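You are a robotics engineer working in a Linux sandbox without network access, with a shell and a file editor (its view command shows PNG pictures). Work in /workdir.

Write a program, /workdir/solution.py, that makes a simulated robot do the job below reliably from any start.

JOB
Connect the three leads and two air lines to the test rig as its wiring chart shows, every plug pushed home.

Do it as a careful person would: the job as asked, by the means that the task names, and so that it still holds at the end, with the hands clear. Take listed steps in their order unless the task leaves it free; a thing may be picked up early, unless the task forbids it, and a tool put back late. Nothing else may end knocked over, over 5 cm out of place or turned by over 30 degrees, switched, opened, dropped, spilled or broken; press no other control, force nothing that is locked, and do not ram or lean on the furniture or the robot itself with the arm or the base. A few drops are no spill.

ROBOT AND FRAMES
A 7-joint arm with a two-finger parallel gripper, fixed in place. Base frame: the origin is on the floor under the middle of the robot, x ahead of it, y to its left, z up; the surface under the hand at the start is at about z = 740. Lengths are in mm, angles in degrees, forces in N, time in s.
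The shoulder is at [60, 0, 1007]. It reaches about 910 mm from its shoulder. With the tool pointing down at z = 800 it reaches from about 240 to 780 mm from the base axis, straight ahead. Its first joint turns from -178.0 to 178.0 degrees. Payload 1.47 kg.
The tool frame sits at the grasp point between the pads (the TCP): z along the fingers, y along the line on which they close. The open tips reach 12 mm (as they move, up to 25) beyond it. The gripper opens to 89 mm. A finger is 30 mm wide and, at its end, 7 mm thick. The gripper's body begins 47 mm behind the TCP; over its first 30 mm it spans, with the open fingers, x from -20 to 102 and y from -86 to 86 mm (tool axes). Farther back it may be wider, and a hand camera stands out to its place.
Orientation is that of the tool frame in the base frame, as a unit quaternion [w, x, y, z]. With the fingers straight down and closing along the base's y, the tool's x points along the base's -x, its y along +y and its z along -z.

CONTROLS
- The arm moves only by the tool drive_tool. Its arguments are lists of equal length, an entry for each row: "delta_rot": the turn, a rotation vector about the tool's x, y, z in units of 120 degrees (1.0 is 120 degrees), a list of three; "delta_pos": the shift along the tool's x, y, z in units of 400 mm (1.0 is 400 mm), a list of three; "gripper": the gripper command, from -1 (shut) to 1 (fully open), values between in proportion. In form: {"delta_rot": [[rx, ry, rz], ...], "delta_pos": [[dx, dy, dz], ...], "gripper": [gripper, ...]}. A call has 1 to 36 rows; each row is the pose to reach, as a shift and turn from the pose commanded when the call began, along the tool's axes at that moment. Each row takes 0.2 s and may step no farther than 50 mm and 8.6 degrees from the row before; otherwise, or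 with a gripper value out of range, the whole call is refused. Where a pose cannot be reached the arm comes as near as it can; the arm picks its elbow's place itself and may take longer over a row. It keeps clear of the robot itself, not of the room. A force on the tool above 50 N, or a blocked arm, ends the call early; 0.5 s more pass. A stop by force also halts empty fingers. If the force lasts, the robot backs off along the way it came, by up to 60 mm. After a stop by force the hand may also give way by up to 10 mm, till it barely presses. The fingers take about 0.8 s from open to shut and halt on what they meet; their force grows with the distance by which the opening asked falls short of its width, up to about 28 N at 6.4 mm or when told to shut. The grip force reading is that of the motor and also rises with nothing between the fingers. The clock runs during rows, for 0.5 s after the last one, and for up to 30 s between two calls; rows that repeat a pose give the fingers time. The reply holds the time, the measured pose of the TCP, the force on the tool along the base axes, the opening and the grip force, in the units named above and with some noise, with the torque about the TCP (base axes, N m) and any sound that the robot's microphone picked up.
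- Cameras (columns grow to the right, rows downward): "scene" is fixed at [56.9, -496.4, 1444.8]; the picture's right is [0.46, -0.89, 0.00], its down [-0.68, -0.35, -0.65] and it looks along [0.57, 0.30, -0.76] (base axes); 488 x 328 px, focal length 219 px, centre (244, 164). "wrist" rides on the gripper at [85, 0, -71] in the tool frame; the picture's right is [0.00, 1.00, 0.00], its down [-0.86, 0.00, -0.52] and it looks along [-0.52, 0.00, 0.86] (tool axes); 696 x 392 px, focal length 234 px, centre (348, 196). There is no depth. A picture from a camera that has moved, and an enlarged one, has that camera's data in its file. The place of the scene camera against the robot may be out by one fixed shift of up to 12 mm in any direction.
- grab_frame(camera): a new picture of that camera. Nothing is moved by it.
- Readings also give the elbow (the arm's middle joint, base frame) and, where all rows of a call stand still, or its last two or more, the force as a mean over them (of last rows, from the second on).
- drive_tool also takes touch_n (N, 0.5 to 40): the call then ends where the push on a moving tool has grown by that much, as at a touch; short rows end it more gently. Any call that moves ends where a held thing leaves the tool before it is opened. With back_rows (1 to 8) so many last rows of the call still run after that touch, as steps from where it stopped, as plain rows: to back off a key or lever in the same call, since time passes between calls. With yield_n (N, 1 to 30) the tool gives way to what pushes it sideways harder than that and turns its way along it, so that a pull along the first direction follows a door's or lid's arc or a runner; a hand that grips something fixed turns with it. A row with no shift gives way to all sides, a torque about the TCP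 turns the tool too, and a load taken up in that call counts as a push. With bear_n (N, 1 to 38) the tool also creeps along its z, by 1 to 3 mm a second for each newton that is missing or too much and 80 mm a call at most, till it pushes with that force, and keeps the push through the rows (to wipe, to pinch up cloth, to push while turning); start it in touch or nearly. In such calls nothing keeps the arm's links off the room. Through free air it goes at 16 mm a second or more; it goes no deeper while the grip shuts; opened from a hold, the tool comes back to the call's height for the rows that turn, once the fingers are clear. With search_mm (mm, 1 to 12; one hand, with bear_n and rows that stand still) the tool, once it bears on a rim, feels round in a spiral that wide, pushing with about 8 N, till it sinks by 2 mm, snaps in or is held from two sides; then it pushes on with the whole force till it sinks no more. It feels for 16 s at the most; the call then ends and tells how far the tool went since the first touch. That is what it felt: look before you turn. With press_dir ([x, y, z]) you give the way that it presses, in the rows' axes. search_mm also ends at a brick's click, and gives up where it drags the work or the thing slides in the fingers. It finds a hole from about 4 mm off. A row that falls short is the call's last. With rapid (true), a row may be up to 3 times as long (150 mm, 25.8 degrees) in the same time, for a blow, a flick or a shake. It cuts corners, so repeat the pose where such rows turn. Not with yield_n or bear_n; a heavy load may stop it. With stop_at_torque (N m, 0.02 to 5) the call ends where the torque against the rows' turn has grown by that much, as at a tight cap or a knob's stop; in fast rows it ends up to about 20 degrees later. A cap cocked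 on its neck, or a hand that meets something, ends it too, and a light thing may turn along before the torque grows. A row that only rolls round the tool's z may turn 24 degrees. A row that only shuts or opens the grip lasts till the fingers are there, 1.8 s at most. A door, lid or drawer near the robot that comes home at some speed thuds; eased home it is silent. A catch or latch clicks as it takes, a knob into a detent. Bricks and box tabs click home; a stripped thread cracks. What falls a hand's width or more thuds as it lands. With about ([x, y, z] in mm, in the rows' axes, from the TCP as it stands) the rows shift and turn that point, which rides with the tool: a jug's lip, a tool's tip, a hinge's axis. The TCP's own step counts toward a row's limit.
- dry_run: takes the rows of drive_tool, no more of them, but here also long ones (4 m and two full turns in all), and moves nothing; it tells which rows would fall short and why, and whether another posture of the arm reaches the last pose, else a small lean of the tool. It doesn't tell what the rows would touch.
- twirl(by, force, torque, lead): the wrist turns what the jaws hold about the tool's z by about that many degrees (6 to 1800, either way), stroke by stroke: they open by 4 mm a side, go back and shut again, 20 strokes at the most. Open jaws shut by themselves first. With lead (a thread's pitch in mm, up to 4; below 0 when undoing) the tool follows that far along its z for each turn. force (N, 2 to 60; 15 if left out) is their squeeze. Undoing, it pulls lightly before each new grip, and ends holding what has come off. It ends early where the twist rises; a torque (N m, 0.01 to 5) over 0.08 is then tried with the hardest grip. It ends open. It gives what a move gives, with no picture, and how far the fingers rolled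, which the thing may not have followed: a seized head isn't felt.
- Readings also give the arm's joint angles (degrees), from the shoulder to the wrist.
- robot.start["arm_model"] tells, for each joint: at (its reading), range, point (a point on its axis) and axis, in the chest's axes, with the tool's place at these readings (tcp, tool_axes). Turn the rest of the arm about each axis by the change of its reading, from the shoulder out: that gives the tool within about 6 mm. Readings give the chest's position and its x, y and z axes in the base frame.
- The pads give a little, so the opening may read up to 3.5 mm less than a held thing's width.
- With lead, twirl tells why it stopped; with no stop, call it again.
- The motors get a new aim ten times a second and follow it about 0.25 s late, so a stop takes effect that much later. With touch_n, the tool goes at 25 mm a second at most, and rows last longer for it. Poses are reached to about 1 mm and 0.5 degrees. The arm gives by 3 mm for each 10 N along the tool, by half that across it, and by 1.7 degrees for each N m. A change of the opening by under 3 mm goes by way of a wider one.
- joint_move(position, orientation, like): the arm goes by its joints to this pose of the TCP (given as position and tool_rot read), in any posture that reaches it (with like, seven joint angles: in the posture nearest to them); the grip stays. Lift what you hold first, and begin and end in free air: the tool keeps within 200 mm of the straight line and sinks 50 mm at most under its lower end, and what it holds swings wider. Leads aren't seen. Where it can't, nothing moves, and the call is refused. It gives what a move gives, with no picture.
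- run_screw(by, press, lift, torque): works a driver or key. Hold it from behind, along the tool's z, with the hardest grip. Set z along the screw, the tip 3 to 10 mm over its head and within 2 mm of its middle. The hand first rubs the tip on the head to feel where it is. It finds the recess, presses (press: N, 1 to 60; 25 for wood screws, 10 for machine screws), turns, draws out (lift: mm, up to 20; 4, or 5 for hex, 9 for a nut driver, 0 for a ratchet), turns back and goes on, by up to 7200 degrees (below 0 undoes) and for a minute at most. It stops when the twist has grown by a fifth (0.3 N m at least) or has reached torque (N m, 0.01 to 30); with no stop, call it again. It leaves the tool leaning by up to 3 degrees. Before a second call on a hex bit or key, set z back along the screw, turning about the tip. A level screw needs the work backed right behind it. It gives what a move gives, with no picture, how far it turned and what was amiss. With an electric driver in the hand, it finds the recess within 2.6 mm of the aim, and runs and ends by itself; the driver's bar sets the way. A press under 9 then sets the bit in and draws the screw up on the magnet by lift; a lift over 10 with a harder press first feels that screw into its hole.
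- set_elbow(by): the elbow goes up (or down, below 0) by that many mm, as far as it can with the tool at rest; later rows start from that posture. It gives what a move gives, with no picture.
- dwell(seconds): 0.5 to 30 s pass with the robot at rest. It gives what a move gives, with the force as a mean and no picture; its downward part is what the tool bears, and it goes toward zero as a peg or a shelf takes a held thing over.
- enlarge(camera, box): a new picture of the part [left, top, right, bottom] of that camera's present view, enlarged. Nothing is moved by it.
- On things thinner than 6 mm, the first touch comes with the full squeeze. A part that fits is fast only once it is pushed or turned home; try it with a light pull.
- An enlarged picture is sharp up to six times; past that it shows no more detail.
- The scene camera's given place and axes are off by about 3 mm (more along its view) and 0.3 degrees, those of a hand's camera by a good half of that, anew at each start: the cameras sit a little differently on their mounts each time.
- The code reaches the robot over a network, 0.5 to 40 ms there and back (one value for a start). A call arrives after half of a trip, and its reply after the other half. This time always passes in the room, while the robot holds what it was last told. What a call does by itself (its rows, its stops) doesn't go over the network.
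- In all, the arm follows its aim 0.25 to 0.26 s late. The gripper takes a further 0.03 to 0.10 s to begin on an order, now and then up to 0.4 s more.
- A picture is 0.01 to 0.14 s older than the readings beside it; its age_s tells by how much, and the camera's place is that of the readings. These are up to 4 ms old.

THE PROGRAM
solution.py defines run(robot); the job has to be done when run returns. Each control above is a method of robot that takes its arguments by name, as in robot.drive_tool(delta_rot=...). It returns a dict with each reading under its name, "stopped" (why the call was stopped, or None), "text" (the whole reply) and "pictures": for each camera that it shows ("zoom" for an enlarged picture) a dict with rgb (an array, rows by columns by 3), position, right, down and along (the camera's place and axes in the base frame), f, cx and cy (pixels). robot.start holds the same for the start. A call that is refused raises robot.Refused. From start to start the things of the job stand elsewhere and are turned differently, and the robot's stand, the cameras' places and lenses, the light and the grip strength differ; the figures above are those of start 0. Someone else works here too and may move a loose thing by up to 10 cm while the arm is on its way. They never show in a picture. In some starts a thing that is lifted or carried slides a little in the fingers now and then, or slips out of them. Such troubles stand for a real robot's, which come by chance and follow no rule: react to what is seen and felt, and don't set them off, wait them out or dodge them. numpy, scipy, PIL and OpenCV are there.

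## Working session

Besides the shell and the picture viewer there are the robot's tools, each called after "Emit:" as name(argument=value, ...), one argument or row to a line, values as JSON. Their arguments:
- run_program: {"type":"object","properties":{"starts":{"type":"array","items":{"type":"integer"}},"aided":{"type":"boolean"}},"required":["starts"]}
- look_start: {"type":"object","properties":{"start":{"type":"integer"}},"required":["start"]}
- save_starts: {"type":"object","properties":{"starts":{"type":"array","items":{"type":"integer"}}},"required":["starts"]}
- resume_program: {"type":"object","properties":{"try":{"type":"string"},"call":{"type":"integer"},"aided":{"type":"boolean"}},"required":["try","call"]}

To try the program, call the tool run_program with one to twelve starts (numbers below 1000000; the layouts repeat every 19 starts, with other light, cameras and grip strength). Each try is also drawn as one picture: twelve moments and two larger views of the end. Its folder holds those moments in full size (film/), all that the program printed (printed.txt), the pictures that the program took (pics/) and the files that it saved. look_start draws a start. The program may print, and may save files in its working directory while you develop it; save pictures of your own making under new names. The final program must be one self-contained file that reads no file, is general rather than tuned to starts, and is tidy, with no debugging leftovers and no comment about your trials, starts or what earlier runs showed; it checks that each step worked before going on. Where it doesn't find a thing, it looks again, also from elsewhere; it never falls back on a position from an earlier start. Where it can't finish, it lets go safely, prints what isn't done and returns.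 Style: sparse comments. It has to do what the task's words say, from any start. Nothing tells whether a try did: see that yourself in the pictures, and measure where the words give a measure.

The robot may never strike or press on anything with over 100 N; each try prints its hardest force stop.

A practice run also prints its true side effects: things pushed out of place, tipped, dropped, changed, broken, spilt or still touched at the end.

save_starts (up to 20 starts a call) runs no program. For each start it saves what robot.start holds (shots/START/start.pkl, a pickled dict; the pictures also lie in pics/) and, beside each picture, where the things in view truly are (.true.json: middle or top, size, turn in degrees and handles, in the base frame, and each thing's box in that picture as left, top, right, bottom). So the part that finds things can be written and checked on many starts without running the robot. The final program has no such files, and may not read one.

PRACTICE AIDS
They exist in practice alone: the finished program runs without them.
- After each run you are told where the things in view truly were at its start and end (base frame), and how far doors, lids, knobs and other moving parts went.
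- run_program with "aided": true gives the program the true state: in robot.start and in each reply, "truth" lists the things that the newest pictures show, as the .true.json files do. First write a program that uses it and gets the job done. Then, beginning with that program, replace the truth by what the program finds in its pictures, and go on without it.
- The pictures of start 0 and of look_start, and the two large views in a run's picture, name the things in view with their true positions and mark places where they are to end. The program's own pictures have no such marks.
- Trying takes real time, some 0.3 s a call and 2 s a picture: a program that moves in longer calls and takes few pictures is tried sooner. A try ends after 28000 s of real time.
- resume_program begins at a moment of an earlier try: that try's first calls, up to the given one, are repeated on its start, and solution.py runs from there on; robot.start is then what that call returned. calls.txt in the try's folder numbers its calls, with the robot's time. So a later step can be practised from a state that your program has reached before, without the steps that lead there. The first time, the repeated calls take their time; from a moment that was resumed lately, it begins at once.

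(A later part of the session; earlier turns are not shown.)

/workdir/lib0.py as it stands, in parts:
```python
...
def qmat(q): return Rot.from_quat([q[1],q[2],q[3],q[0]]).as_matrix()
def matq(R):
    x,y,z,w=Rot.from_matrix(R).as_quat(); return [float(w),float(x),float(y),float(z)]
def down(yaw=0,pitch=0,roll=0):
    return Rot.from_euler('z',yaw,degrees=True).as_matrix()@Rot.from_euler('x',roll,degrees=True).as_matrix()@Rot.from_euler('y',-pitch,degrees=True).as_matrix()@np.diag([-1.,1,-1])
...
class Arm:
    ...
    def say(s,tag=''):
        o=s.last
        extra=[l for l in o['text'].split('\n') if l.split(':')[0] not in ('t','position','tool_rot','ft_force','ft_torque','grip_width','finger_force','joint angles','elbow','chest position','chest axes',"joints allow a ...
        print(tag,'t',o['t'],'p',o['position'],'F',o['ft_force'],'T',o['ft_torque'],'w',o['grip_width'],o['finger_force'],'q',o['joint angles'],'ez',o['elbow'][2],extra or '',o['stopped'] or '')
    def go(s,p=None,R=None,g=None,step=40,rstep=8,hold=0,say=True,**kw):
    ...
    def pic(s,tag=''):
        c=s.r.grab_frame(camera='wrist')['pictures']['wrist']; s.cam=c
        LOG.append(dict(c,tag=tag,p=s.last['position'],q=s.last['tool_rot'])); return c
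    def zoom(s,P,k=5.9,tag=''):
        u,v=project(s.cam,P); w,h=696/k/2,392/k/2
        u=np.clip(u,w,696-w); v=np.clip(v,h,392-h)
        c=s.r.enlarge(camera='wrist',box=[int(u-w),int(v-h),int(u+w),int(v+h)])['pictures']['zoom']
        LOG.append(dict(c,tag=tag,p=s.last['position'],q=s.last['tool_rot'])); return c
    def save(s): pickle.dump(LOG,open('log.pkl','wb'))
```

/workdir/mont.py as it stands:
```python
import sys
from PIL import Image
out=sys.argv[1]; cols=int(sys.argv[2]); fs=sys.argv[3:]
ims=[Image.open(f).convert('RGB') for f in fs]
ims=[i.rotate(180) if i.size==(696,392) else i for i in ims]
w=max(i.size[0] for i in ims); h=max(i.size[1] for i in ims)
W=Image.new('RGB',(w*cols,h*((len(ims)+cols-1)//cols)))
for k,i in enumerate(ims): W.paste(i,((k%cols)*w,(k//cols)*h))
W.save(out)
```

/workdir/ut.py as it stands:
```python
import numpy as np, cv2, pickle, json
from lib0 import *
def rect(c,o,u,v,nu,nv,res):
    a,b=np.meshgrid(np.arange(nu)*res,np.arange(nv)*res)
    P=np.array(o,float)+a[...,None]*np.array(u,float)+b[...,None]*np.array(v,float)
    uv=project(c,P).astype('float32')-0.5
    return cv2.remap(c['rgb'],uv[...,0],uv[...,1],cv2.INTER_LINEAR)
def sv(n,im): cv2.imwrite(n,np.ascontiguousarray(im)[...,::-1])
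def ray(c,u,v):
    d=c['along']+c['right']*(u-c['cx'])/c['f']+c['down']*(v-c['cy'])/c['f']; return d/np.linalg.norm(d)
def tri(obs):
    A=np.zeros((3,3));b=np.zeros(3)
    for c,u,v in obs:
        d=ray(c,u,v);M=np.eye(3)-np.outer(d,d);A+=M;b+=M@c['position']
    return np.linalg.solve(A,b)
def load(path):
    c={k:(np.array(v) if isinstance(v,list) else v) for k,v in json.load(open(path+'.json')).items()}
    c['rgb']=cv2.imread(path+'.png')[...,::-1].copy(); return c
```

View /workdir/v/a.png

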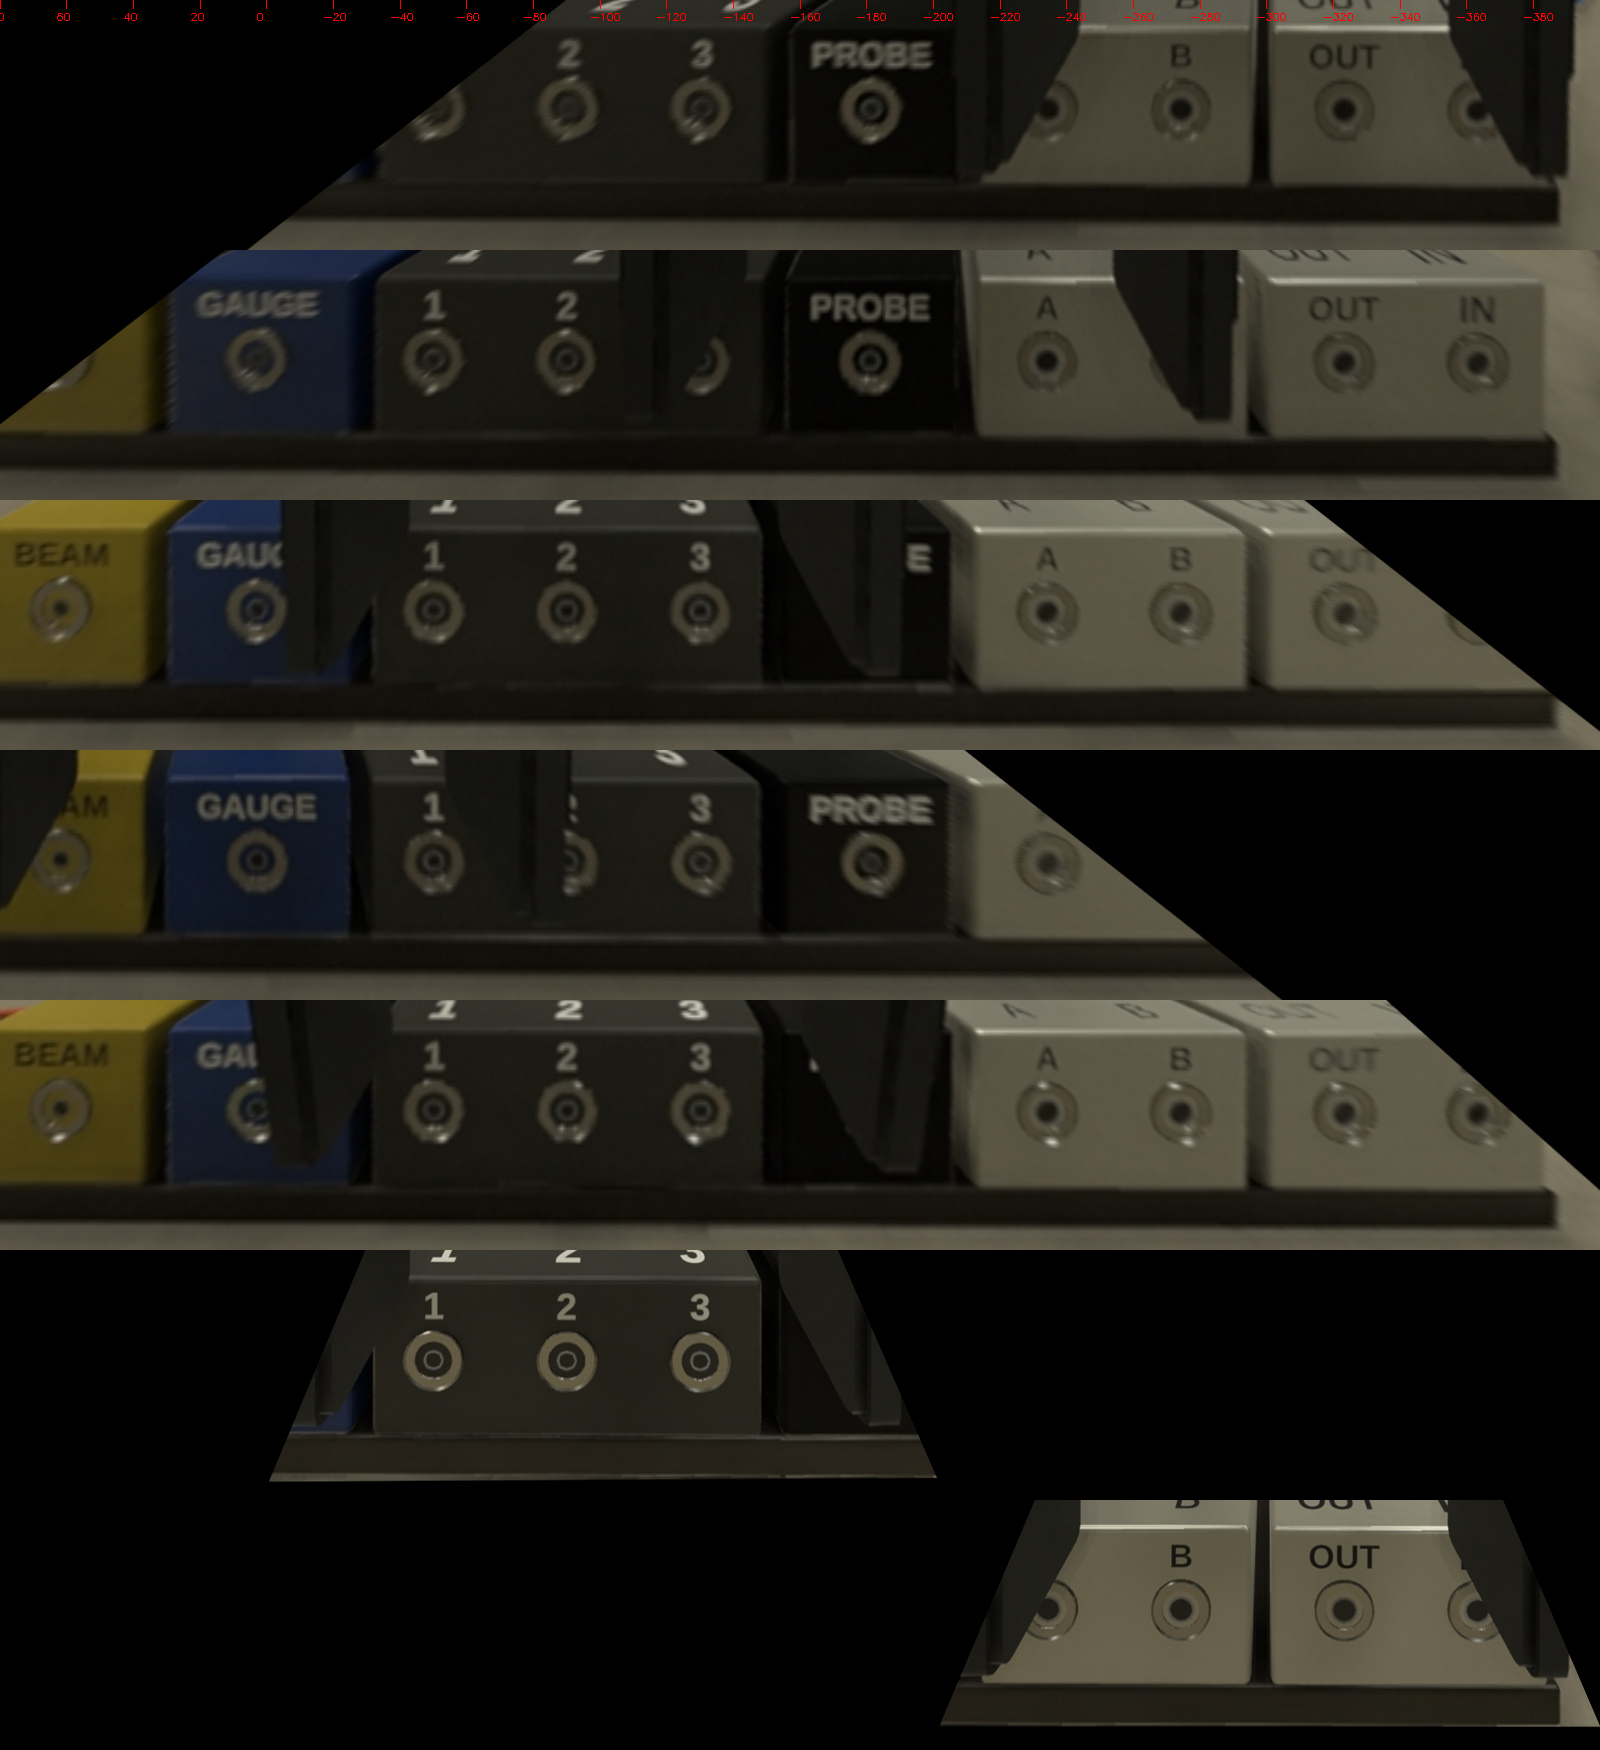

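View /workdir/v/b.png

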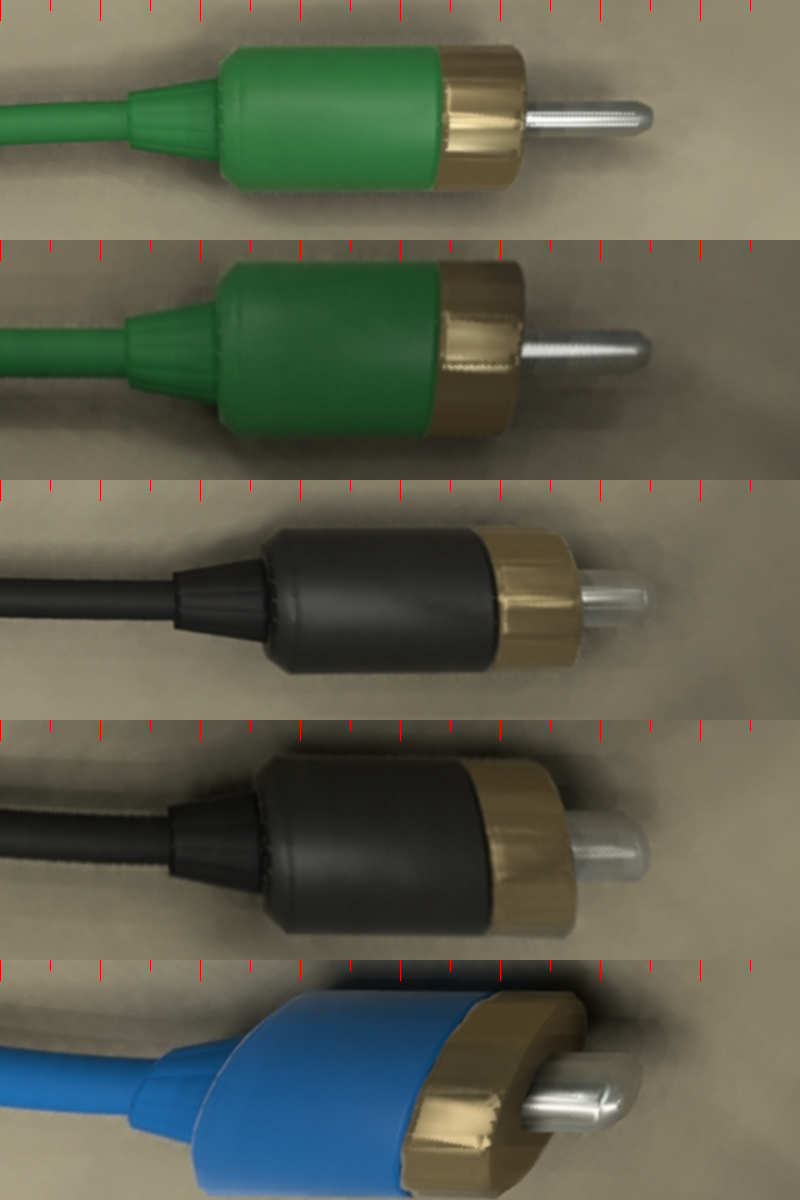

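```bash
cd /workdir
cat lib0.py > solution.py; cat >> solution.py <<'EOF'
def hv(y): return np.array([np.cos(np.radians(y)),np.sin(np.radians(y)),0])
def plugs(a,col):
    o=a.r.grab_frame(camera='wrist'); a.cam=o['pictures']['wrist']
    T=o['truth']; T=T['things'] if isinstance(T,dict) else T
    L=[t for t in T if t['name']==col+' plug']; print([(t['centre'],t['yaw'],t['tilt']) for t in L]); return L
def run(robot):
    a=Arm(robot)
    a.go([400,-300,900],down(0,0))
    c=np.array([408,-455,747.]); h=63
    g=c+hv(h)*(14-21)
    a.go([g[0],g[1],850],down(h),g=-0.2)
    a.go([g[0],g[1],766.5],step=15,hold=1); a.pic('pre'); a.zoom(c,3)
    a.go(g=-1,hold=3); a.pic('held'); a.zoom(c,3)
    a.go([g[0],g[1],830],step=15); a.pic('held'); a.zoom(c+[0,0,63],3)
    S=np.array([457,-363.3,777.])
    a.go(S+[-21-10-30,0,53],down(0),step=20)
    a.go(S+[-21-10-8,0,19.5],down(0),step=10,hold=3); a.pic('preins'); a.zoom(S+[-15,0,0],3); plugs(a,'black')
    for k in range(-6,14,1):
        o=a.go(S+[-21-10+k,0,19.5],step=1,hold=3)
        if o['ft_force'][0]<-20 or o['ft_force'][0]>20: break
    a.pic('in'); a.zoom(S+[-15,0,0],3); plugs(a,'black')
    for k in range(6):
        o=a.go(a.p+[-1,0,0],step=1,hold=3)
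        if k>2 and abs(o['ft_force'][0])>5 and k>4: break
    plugs(a,'black')
    a.go(g=-0.3,hold=3); a.go(a.p+[0,0,80]); a.pic('after'); a.zoom(S+[-15,0,0],3); plugs(a,'black')
    a.save()
EOF
```

```text
(no output)
```

Emit:
run_program(
  starts=[0],
  aided=true,
)

```text
start 0: the program ran to its end; ended at 50 s after 51 calls; force stops 0; side effects: none; picture: runs/005_start0/film.png
truly, at the start (base frame, mm): green lead middle [329.0, 105.0, 747.0]; green plug middle [350.0, 4.0, 747.0], turned -153.0 degrees; green plug middle [399.0, 29.0, 747.0], turned -153.0 degrees; yellow lead middle [374.0, 238.0, 743.0]; yellow plug middle [327.0, 145.0, 747.0], turned 169.0 degrees; yellow plug middle [381.0, 135.0, 747.0], turned 169.0 degrees; orange lead middle [607.0, 213.0, 743.0]; orange plug middle [583.0, 112.0, 747.0], turned -178.0 degrees; orange plug middle [638.0, 114.0, 747.0], turned -178.0 degrees; black air line middle [338.0, -529.0, 743.0]; black plug middle [359.0, -430.0, 747.0], turned -28.0 degrees; black plug middle [408.0, -455.0, 747.0], turned -27.0 degrees; blue air line middle [550.0, -509.0, 743.0]; blue plug middle [469.0, -446.0, 747.0], turned 37.0 degrees; blue plug middle [513.0, -414.0, 747.0], turned 37.0 degrees
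truly, at the end (base frame, mm): green lead middle [329.0, 105.0, 747.0]; green plug middle [350.0, 4.0, 747.0], turned -153.0 degrees; green plug middle [399.0, 29.0, 747.0], turned -153.0 degrees; yellow lead middle [374.0, 238.0, 743.0]; orange lead middle [607.0, 213.0, 743.0]; orange plug middle [638.0, 114.0, 747.0], turned -178.0 degrees; black air line middle [342.0, -343.0, 756.0]; black plug middle [408.0, -389.0, 747.0], turned -145.0 degrees; black plug middle [442.0, -364.0, 776.0], turned -90.0 degrees; blue air line middle [550.0, -509.0, 743.0]; blue plug middle [469.0, -446.0, 747.0], turned 37.0 degrees; blue plug middle [513.0, -414.0, 747.0], turned 37.0 degrees; wiring chart middle [762.0, -219.0, 873.0], turned -108.0 degrees
6, 0.16, -0.02] w 14.1 28.2 q [-40.4, 23.6, -4.1, 116.2, 2.1, 40.7, 134.3] ez 1255.9 ['mean force: [-6.8, -0.86, -0.37]'] 
 t 35.5 p [432.1, -363.9, 796.0] F [-9.2, 0.9, -0.3] T [-0.02, 0.15, 0.04] w 14.1 27.4 q [-40.4, 23.7, -4.1, 116.0, 2.2, 40.9, 134.1] ez 1255.0 ['mean force: [-8.31, 0.63, -0.04]'] 
 t 36.8 p [432.4, -363.8, 796.1] F [-9.2, 0.6, 0.4] T [0.03, 0.19, 0.05] w 14.1 27.8 q [-40.3, 23.8, -4.1, 115.8, 2.1, 41.0, 134.3] ez 1255.0 ['mean force: [-9.56, 0.77, 0.79]'] 
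 t 38.1 p [432.6, -363.8, 796.1] F [-9.7, 1.0, 0.9] T [0.01, 0.15, 0.0] w 14.1 28.0 q [-40.3, 23.9, -4.1, 115.8, 2.1, 41.0, 134.3] ez 1256.4 ['mean force: [-9.99, 0.93, 0.79]'] 
 t 39.4 p [435.5, -364.0, 796.0] F [-8.3, 0.9, -0.6] T [0.0, 0.16, 0.03] w 14.1 27.6 q [-40.2, 24.1, -4.1, 115.3, 2.2, 41.1, 134.4] ez 1249.2 ['mean force: [-8.31, 0.81, 0.06]', 'heard: snap'] 
[([408.0, -389.0, 747.0], -145.0, 90), ([442.0, -364.0, 776.0], -90.0, 89)]
 t 40.7 p [435.5, -363.9, 796.0] F [-6.1, 0.6, -1.4] T [0.02, 0.13, 0.03] w 14.1 28.1 q [-40.1, 24.1, -4.1, 115.5, 2.2, 40.9, 134.4] ez 1251.7 ['mean force: [-6.52, 0.15, -1.0]'] 
 t 42.0 p [435.5, -363.9, 795.9] F [-3.6, -1.4, -2.8] T [-0.02, 0.1, -0.02] w 14.1 26.7 q [-40.1, 24.0, -4.1, 115.7, 2.2, 40.7, 134.4] ez 1251.7 ['mean force: [-4.32, -1.51, -2.3]'] 
 t 43.3 p [435.5, -363.9, 795.9] F [-3.2, -1.1, -2.3] T [-0.02, 0.13, -0.02] w 14.1 27.3 q [-40.2, 23.9, -4.1, 115.7, 2.2, 40.6, 134.3] ez 1253.6 ['mean force: [-2.25, -1.42, -2.84]'] 
 t 44.6 p [435.4, -363.8, 795.9] F [0.8, -3.1, -3.0] T [-0.04, 0.12, -0.07] w 14.1 27.6 q [-40.2, 23.8, -4.1, 116.0, 2.3, 40.3, 134.3] ez 1253.6 ['mean force: [0.08, -2.41, -3.57]'] 
 t 45.9 p [435.4, -363.8, 795.8] F [1.9, -2.6, -4.4] T [-0.07, 0.09, -0.05] w 14.1 27.9 q [-40.2, 23.8, -4.0, 116.0, 2.3, 40.2, 134.2] ez 1253.6 ['mean force: [2.17, -2.75, -4.37]'] 
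 t 47.2 p [435.4, -363.8, 795.8] F [5.3, -3.7, -5.6] T [-0.13, 0.07, -0.1] w 14.1 28.2 q [-40.2, 23.7, -4.1, 116.2, 2.4, 40.0, 134.2] ez 1252.6 ['mean force: [4.6, -4.15, -5.6]'] 
[([408.0, -389.0, 747.0], -145.0, 90), ([442.0, -364.0, 776.0], -90.0, 90)]
 t 49.3 p [435.4, -363.7, 795.7] F [-0.4, -1.0, 0.0] T [0.0, 0.01, 0.03] w 31.2 0.0 q [-40.1, 23.7, -4.1, 116.2, 2.4, 40.0, 134.3] ez 1252.6 ['mean force: [-0.33, -0.16, -0.27]'] 
 t 50.4 p [433.6, -363.1, 876.9] F [-0.4, 0.0, -0.8] T [0.0, 0.01, 0.0] w 31.2 0.1 q [-39.1, 15.4, -5.5, 113.1, 1.8, 51.5, 134.4] ez 1276.5  
[([408.0, -389.0, 747.0], -145.0, 90), ([442.0, -364.0, 776.0], -90.0, 90)]
```

```bash
cd /workdir; cat runs/005_start0/printed.txt | sed -E 's/q \[[^]]*\] ez [0-9.]+//; s/F \[[^]]*\]//' | cut -c1-170 | head -30; p=runs/005_start0/pics; python3 mont.py v/a.png 2 $(ls $p/*.png | sed -n '3,4p;7,10p;12,20p' | grep -v xxx | head -10)
```

```text
 t 1.5 p [400.6, -299.7, 899.4]  T [0.0, 0.0, 0.01] w 88.7 0.1   
 t 3.6 p [405.4, -460.5, 849.8]  T [0.01, 0.02, 0.0] w 35.4 0.1   
 t 5.5 p [404.5, -461.2, 766.8]  T [-0.02, 0.02, -0.02] w 35.4 0.0   
 t 7.2 p [404.5, -461.2, 766.7]  T [0.0, -0.02, 0.02] w 14.1 28.2  ['mean force: [0.22, -0.22, 0.11]'] 
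 t 8.8 p [404.6, -460.8, 830.4]  T [0.01, 0.02, 0.04] w 14.1 28.2   
 t 11.0 p [396.2, -363.3, 830.5]  T [0.04, -0.01, 0.0] w 14.1 28.0   
 t 13.1 p [417.8, -363.2, 795.8]  T [0.01, -0.02, 0.02] w 14.1 27.7  ['mean force: [-0.16, -0.04, -0.15]'] 
[([395.0, -387.0, 747.0], -138.0, 90), ([425.0, -363.0, 776.0], -90.0, 90)]
 t 14.6 p [420.1, -363.2, 796.0]  T [0.01, -0.02, -0.02] w 14.1 28.1  ['mean force: [0.1, -0.24, 0.01]'] 
 t 15.9 p [421.0, -362.9, 796.8]  T [-0.01, 0.03, -0.03] w 14.1 28.1  ['mean force: [0.19, 0.32, -0.21]'] 
 t 17.2 p [421.3, -363.7, 796.8]  T [0.02, 0.01, 0.01] w 14.1 28.0  ['mean force: [-0.44, 0.17, -0.12]'] 
 t 18.5 p [422.9, -364.0, 796.7]  T [0.01, -0.02, 0.02] w 14.1 27.5  ['mean force: [-0.25, 0.06, -0.1]'] 
 t 19.8 p [423.7, -363.5, 796.8]  T [-0.04, 0.01, 0.0] w 14.1 27.8  ['mean force: [0.09, 0.03, -0.19]'] 
 t 21.1 p [424.6, -363.0, 796.4]  T [0.02, 0.04, -0.01] w 14.1 27.3  ['mean force: [-0.04, -0.02, -0.15]'] 
 t 22.4 p [426.1, -363.4, 796.5]  T [0.04, 0.02, -0.03] w 14.1 27.7  ['mean force: [0.06, -0.13, -0.47]'] 
 t 23.8 p [427.2, -363.7, 795.9]  T [-0.02, 0.05, -0.02] w 14.1 27.9  ['mean force: [-0.13, -0.48, -1.17]'] 
 t 25.1 p [427.4, -363.6, 796.0]  T [0.0, 0.1, -0.04] w 14.1 27.8  ['mean force: [-1.32, -1.23, -2.33]'] 
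 t 26.4 p [427.5, -363.6, 796.0]  T [-0.06, 0.12, -0.05] w 14.1 27.6  ['mean force: [-2.03, -1.69, -2.27]'] 
 t 27.6 p [428.8, -363.5, 796.1]  T [-0.04, 0.12, -0.03] w 14.1 27.5  ['mean force: [-2.49, -1.17, -1.87]'] 
 t 28.9 p [429.9, -363.8, 796.0]  T [0.0, 0.1, -0.01] w 14.1 27.6  ['mean force: [-3.28, -0.67, -1.6]'] 
 t 30.2 p [430.2, -363.9, 796.0]  T [0.01, 0.12, 0.0] w 14.1 27.9  ['mean force: [-4.5, -0.52, -1.1]'] 
 t 31.6 p [430.7, -363.9, 796.2]  T [-0.02, 0.13, 0.0] w 14.1 27.7  ['mean force: [-5.37, -0.9, -1.02]'] 
 t 32.9 p [431.0, -363.9, 796.2]  T [-0.01, 0.15, 0.0] w 14.1 27.6  ['mean force: [-5.49, -0.77, -0.91]'] 
 t 34.2 p [431.6, -363.8, 796.0]  T [-0.06, 0.16, -0.02] w 14.1 28.2  ['mean force: [-6.8, -0.86, -0.37]'] 
 t 35.5 p [432.1, -363.9, 796.0]  T [-0.02, 0.15, 0.04] w 14.1 27.4  ['mean force: [-8.31, 0.63, -0.04]'] 
 t 36.8 p [432.4, -363.8, 796.1]  T [0.03, 0.19, 0.05] w 14.1 27.8  ['mean force: [-9.56, 0.77, 0.79]'] 
 t 38.1 p [432.6, -363.8, 796.1]  T [0.01, 0.15, 0.0] w 14.1 28.0  ['mean force: [-9.99, 0.93, 0.79]'] 
 t 39.4 p [435.5, -364.0, 796.0]  T [0.0, 0.16, 0.03] w 14.1 27.6  ['mean force: [-8.31, 0.81, 0.06]', 'heard: snap'] 
[([408.0, -389.0, 747.0], -145.0, 90), ([442.0, -364.0, 776.0], -90.0, 89)]
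 t 40.7 p [435.5, -363.9, 796.0]  T [0.02, 0.13, 0.03] w 14.1 28.1  ['mean force: [-6.52, 0.15, -1.0]'] 
```

View /workdir/v/a.png

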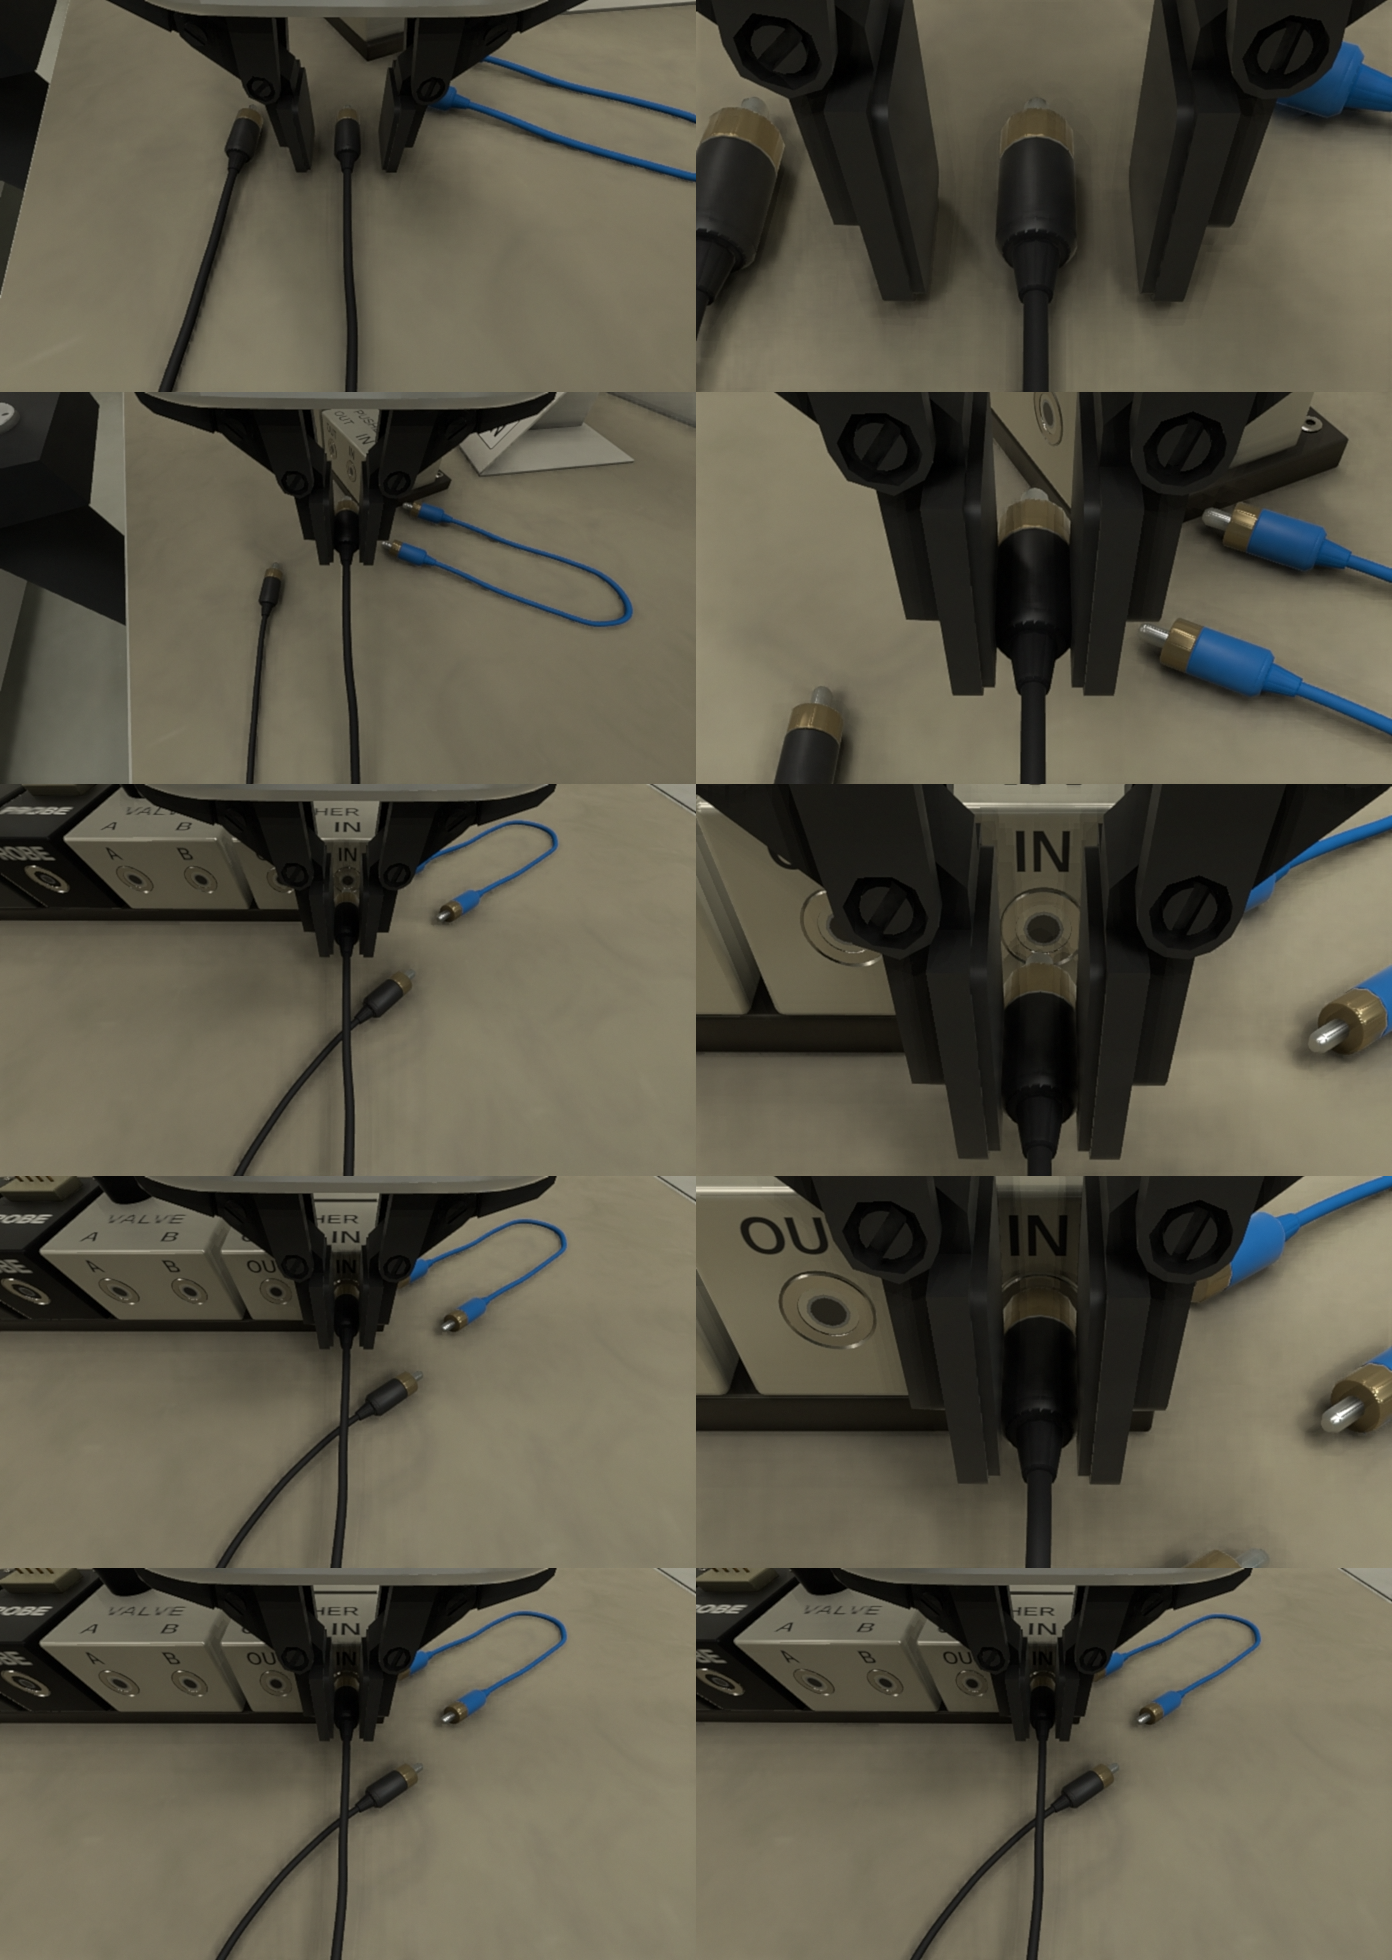

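```bash
cd /workdir
cat lib0.py > solution.py; cat >> solution.py <<'EOF'
def hv(y): return np.array([np.cos(np.radians(y)),np.sin(np.radians(y)),0])
def plugs(a,col,cam='wrist'):
    o=a.r.grab_frame(camera=cam)
    if cam=='wrist': a.cam=o['pictures']['wrist']
    T=o['truth']; T=T['things'] if isinstance(T,dict) else T
    L=[t for t in T if t['name']==col+' plug']; print([(t['centre'],t['yaw'],t['tilt']) for t in L]); return L
def run(robot):
    a=Arm(robot)
    robot.joint_move(position=[400,60,950],orientation=matq(down(-63)),like=[10,-10,0,130,0,60,-110])
    o=robot.dwell(seconds=0.5); a.last=o; a.p=np.array(o['position']); a.R=qmat(o['tool_rot']); a.say()
    c=np.array([399,29,747.]); h=-63
    g=c+hv(h)*(12-21)
    a.go([g[0],g[1],850],down(h),g=-0.2)
    a.go([g[0],g[1],766.5],step=15,hold=1)
    a.go(g=-1,hold=3)
    for z in (850,950,1050,1130):
        a.go([g[0],g[1],z],step=15,hold=4); plugs(a,'green'); 
        o=robot.enlarge(camera='scene',box=[60,60,260,220])
    a.go([g[0],g[1],830],step=15); plugs(a,'green');o=robot.enlarge(camera='scene',box=[60,60,260,220])
    S=np.array([456,2.5,776.])
    a.go(S+[-21-14-30,0,53],down(0),step=20); plugs(a,'green')
    for dy,dz in ((3,0),(2,0),(0,2),(0,-2),(1.5,0),(1,0)):
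        print('offset',dy,dz)
        a.go(S+[-21-14-4,dy,19.5+dz],down(0),step=10,hold=2)
        for k in (2,4,6):
            a.go(S+[-21-14+k,dy,19.5+dz],step=2,hold=2)
        a.go(S+[-21-14-4,dy,19.5+dz],step=2,say=False)
    print('search')
    a.go(S+[-21-14-2,2.5,19.5-2],step=2,hold=2)
    o=robot.drive_tool(delta_pos=[[0,0,0]]*3,delta_rot=[[0,0,0]]*3,gripper=[-1]*3,bear_n=18,search_mm=5,press_dir=[-1,0,0]); a.last=o; a.say()
    a.p=np.array(o['position'])
    a.pic(); a.zoom(S+[-15,0,0],3); plugs(a,'green')
    a.go(g=-0.3,hold=3); a.go(a.p+[0,0,100]); a.pic('after'); a.zoom(S+[-15,0,0],3); plugs(a,'green')
    a.save()
EOF
```

```text
(no output)
```

Emit:
run_program(
  starts=[0],
  aided=true,
)

```text
start 0: the program ran to its end; ended at 82 s after 62 calls; force stops 0; side effects: none; picture: runs/006_start0/film.png
truly, at the start (base frame, mm): green lead middle [329.0, 105.0, 747.0]; green plug middle [350.0, 4.0, 747.0], turned -153.0 degrees; green plug middle [399.0, 29.0, 747.0], turned -153.0 degrees; yellow lead middle [374.0, 238.0, 743.0]; yellow plug middle [327.0, 145.0, 747.0], turned 169.0 degrees; yellow plug middle [381.0, 135.0, 747.0], turned 169.0 degrees; orange lead middle [607.0, 213.0, 743.0]; orange plug middle [583.0, 112.0, 747.0], turned -178.0 degrees; orange plug middle [638.0, 114.0, 747.0], turned -178.0 degrees; black air line middle [338.0, -529.0, 743.0]; black plug middle [359.0, -430.0, 747.0], turned -28.0 degrees; black plug middle [408.0, -455.0, 747.0], turned -27.0 degrees; blue air line middle [550.0, -509.0, 743.0]; blue plug middle [469.0, -446.0, 747.0], turned 37.0 degrees; blue plug middle [513.0, -414.0, 747.0], turned 37.0 degrees
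truly, at the end (base frame, mm): green lead middle [321.0, 19.0, 770.0]; green plug middle [368.0, 88.0, 747.0], turned 122.0 degrees; green plug middle [446.0, 2.0, 776.0], turned -90.0 degrees; yellow lead middle [374.0, 238.0, 743.0]; yellow plug middle [327.0, 145.0, 747.0], turned 169.0 degrees; yellow plug middle [381.0, 135.0, 747.0], turned 169.0 degrees; orange lead middle [607.0, 213.0, 743.0]; orange plug middle [583.0, 112.0, 747.0], turned -178.0 degrees; orange plug middle [638.0, 114.0, 747.0], turned -178.0 degrees; black air line middle [338.0, -529.0, 743.0]; black plug middle [359.0, -430.0, 747.0], turned -28.0 degrees; black plug middle [408.0, -455.0, 747.0], turned -27.0 degrees; blue air line middle [550.0, -509.0, 743.0]; blue plug middle [469.0, -446.0, 747.0], turned 37.0 degrees; blue plug middle [513.0, -414.0, 747.0], turned 37.0 degrees; wiring chart middle [762.0, -219.0, 873.0], turned -108.0 degrees
4.2, -156.3] ez 1287.3 ['mean force: [-0.09, -0.12, 0.2]'] 
 t 60.4 p [422.2, 4.2, 795.2] F [0.5, -1.0, -0.8] T [-0.02, 0.02, -0.02] w 14.0 27.8 q [87.3, -16.7, -90.4, 149.5, -30.6, 34.2, -156.8] ez 1287.3 ['mean force: [0.38, -0.24, -0.55]'] 
 t 61.7 p [424.0, 3.8, 795.0] F [-1.1, 0.2, -0.5] T [-0.05, 0.04, -0.03] w 14.0 28.2 q [88.7, -16.6, -91.7, 149.1, -30.4, 34.3, -156.9] ez 1288.3 ['mean force: [-1.18, -0.8, -0.26]'] 
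 t 63.0 p [425.6, 2.8, 795.2] F [-1.8, -3.2, -1.6] T [-0.01, 0.08, -0.09] w 14.0 27.7 q [89.6, -16.6, -92.6, 148.7, -30.3, 34.5, -156.9] ez 1285.0 ['mean force: [-2.03, -2.48, -1.0]'] 
offset 1 0
 t 65.8 p [416.9, 4.2, 795.4] F [-0.5, 0.8, -0.2] T [-0.01, 0.02, 0.03] w 14.0 27.7 q [84.2, -17.1, -87.5, 150.5, -31.2, 34.2, -156.4] ez 1289.5 ['mean force: [-0.25, 0.19, -0.36]'] 
 t 67.5 p [422.7, 3.4, 795.5] F [0.2, 0.5, -0.3] T [-0.01, -0.02, 0.01] w 14.0 28.0 q [87.4, -16.8, -90.5, 149.4, -30.6, 34.3, -156.9] ez 1288.6 ['mean force: [-0.4, -0.01, -0.02]'] 
 t 68.8 p [424.2, 3.3, 795.2] F [-0.9, -1.2, -1.1] T [-0.03, 0.03, -0.01] w 14.0 27.8 q [88.7, -16.7, -91.7, 149.1, -30.5, 34.3, -156.9] ez 1288.6 ['mean force: [-1.36, -0.67, -0.38]'] 
 t 70.2 p [425.8, 2.9, 795.0] F [-1.6, -1.9, 0.4] T [-0.07, -0.01, -0.1] w 14.0 27.7 q [89.6, -16.5, -92.6, 148.8, -30.3, 34.3, -156.7] ez 1287.9 ['mean force: [-2.33, -2.8, 0.22]'] 
search
 t 73.2 p [419.1, 5.2, 793.5] F [0.3, -0.9, -1.2] T [0.04, 0.01, 0.03] w 14.0 28.5 q [86.7, -16.6, -89.7, 150.2, -30.8, 33.7, -156.4] ez 1289.8 ['mean force: [0.03, -0.05, -0.01]'] 
 t 79.2 p [438.3, 2.5, 795.7] F [-1.4, 0.6, 0.1] T [0.0, 0.0, -0.02] w 13.7 27.7 q [99.5, -19.5, -101.5, 143.6, -30.3, 39.6, -157.4] ez 1280.1 ['mean force: [-7.85, -0.26, 1.96]', 'the tool went since the first touch: [14.7, -3.3, 3.6]', 'heard: snap', 'stopped in row 3: it sank and bears again, or is held from two sides; the commanded pose is now the measured one'] stopped in row 3: it sank and bears again, or is held from two sides; the commanded pose is now the measured one
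[([368.0, 88.0, 747.0], 122.0, 90), ([446.0, 2.0, 776.0], -90.0, 90)]
 t 80.7 p [438.3, 2.5, 795.6] F [-0.8, 0.4, -0.2] T [-0.01, 0.0, 0.01] w 30.8 0.2 q [99.4, -19.5, -101.5, 143.6, -30.3, 39.6, -157.4] ez 1280.1 ['mean force: [-0.19, -0.11, -0.25]'] 
 t 81.8 p [442.9, 1.3, 895.5] F [-0.3, -0.9, 0.3] T [-0.02, 0.03, -0.02] w 30.8 0.0 q [73.6, -27.5, -69.7, 137.3, -29.2, 59.5, -156.5] ez 1273.3  
[([368.0, 88.0, 747.0], 122.0, 90), ([446.0, 2.0, 776.0], -90.0, 90)]
```

```bash
cd /workdir; cat runs/006_start0/printed.txt | sed -E 's/q \[[^]]*\] ez [0-9.]+//; s/F \[[^]]*\]//; s/T \[[^]]*\]//' | cut -c1-130 | head -42; p=runs/006_start0/pics; ls $p/*.png | tr '\n' ' '; python3 mont.py v/a.png 3 $(ls $p/*zoom.png | head -5) $(ls $p/*wrist.png | tail -1)
```

```text
 t 6.3 p [400.4, 60.2, 950.0]   w 88.7 0.1  ['mean force: [0.03, 0.11, 0.42]'] 
 t 7.5 p [395.0, 37.6, 849.7]   w 35.0 0.1   
 t 9.3 p [394.6, 37.5, 766.6]   w 35.0 0.1   
 t 11.1 p [394.7, 37.5, 766.6]   w 14.0 28.0  ['mean force: [-0.11, 0.11, 0.07]'] 
 t 13.6 p [394.6, 37.9, 850.8]   w 14.0 28.3  ['mean force: [0.22, 0.24, -0.09]'] 
[([349.0, 1.0, 747.0], -158.0, 90), ([399.0, 30.0, 831.0], -153.0, 90)]
 t 16.3 p [394.6, 36.7, 949.6]   w 14.0 27.6  ['mean force: [0.0, -0.03, -0.12]'] 
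[([363.0, -7.0, 747.0], 151.0, 90), ([399.0, 29.0, 930.0], -153.0, 90)]
 t 19.0 p [394.2, 36.5, 1049.4]   w 14.0 27.5  ['mean force: [-0.08, 0.05, -0.12]'] 
[([349.0, -7.0, 758.0], 66.0, 48), ([399.0, 28.0, 1030.0], -153.0, 90)]
 t 21.5 p [393.8, 36.3, 1129.4]   w 14.0 27.6  ['mean force: [-0.3, 0.14, -0.18]'] 
[([365.0, 129.0, 798.0], 44.0, 4), ([398.0, 28.0, 1110.0], -153.0, 90)]
 t 26.3 p [394.5, 37.1, 830.7]   w 14.0 27.7   
[([362.0, 71.0, 748.0], -150.0, 84), ([399.0, 29.0, 811.0], -153.0, 90)]
 t 28.4 p [391.4, 2.8, 828.8]   w 14.0 27.5   
[([366.0, 89.0, 747.0], -55.0, 90), ([401.0, 3.0, 809.0], -90.0, 90)]
offset 3 0
 t 30.3 p [416.2, 6.3, 795.8]   w 14.0 27.7  ['mean force: [-0.23, 0.08, -0.32]'] 
 t 32.0 p [422.7, 5.8, 795.7]   w 14.0 28.0  ['mean force: [-0.43, -0.07, 0.08]'] 
 t 33.3 p [423.4, 4.7, 794.3]   w 14.0 28.0  ['mean force: [-4.43, -1.53, 1.41]'] 
 t 34.6 p [424.0, 4.1, 794.1]   w 14.0 27.6  ['mean force: [-11.13, -3.73, 6.15]'] 
offset 2 0
 t 37.4 p [416.9, 5.1, 795.5]   w 14.0 27.9  ['mean force: [-0.1, -0.25, -0.15]'] 
 t 39.1 p [422.8, 4.9, 795.6]   w 14.0 27.6  ['mean force: [0.08, -0.2, -0.11]'] 
 t 40.4 p [423.7, 4.3, 795.2]   w 14.0 28.4  ['mean force: [-2.29, -0.53, -0.51]'] 
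 t 41.7 p [426.1, 2.9, 795.2]   w 14.0 28.5  ['mean force: [-2.76, -3.26, -0.97]'] 
offset 0 2
 t 44.5 p [417.0, 2.3, 797.4]   w 14.0 27.8  ['mean force: [-0.04, -0.05, 0.04]'] 
 t 46.2 p [422.6, 2.7, 797.1]   w 14.0 27.9  ['mean force: [0.24, 0.32, -0.19]'] 
 t 47.5 p [423.6, 2.7, 796.7]   w 14.0 27.9  ['mean force: [-1.71, 0.16, -1.05]'] 
 t 48.8 p [424.5, 2.9, 796.2]   w 14.0 28.2  ['mean force: [-4.65, -0.76, -2.2]'] 
offset 0 -2
 t 51.6 p [417.0, 2.6, 794.0]   w 14.0 28.3  ['mean force: [0.15, -0.16, -0.4]'] 
 t 53.3 p [422.7, 2.9, 793.2]   w 14.0 27.6  ['mean force: [0.33, -0.18, -0.27]'] 
 t 54.6 p [423.7, 2.6, 793.1]   w 14.0 27.9  ['mean force: [-3.18, 0.5, 1.94]'] 
 t 55.9 p [423.9, 2.7, 793.0]   w 14.0 27.6  ['mean force: [-9.5, -1.03, 6.37]'] 
offset 1.5 0
 t 58.7 p [416.8, 4.4, 795.4]   w 14.0 28.1  ['mean force: [-0.09, -0.12, 0.2]'] 
 t 60.4 p [422.2, 4.2, 795.2]   w 14.0 27.8  ['mean force: [0.38, -0.24, -0.55]'] 
 t 61.7 p [424.0, 3.8, 795.0]   w 14.0 28.2  ['mean force: [-1.18, -0.8, -0.26]'] 
 t 63.0 p [425.6, 2.8, 795.2]   w 14.0 27.7  ['mean force: [-2.03, -2.48, -1.0]'] 
offset 1 0
runs/006_start0/pics/000_scene.png runs/006_start0/pics/000_wrist.png runs/006_start0/pics/009_wrist.png runs/006_start0/pics/010_zoom.png runs/006_start0/pics/013_wrist.png runs/006_start0/pics/014_zoom.png runs/006_start0/pics/016_wrist.png runs/006_start0/pics/017_zoom.png runs/006_start0/pics/020_wrist.png runs/006_start0/pics/021_zoom.png runs/006_start0/pics/023_wrist.png runs/006_start0/pics/024_zoom.png runs/006_start0/pics/027_wrist.png runs/006_start0/pics/068_wrist.png runs/006_start0/pics/069_zoom.png runs/006_start0/pics/070_wrist.png runs/006_start0/pics/073_wrist.png runs/006_start0/pics/074_zoom.png runs/006_start0/pics/075_wrist.png 
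```

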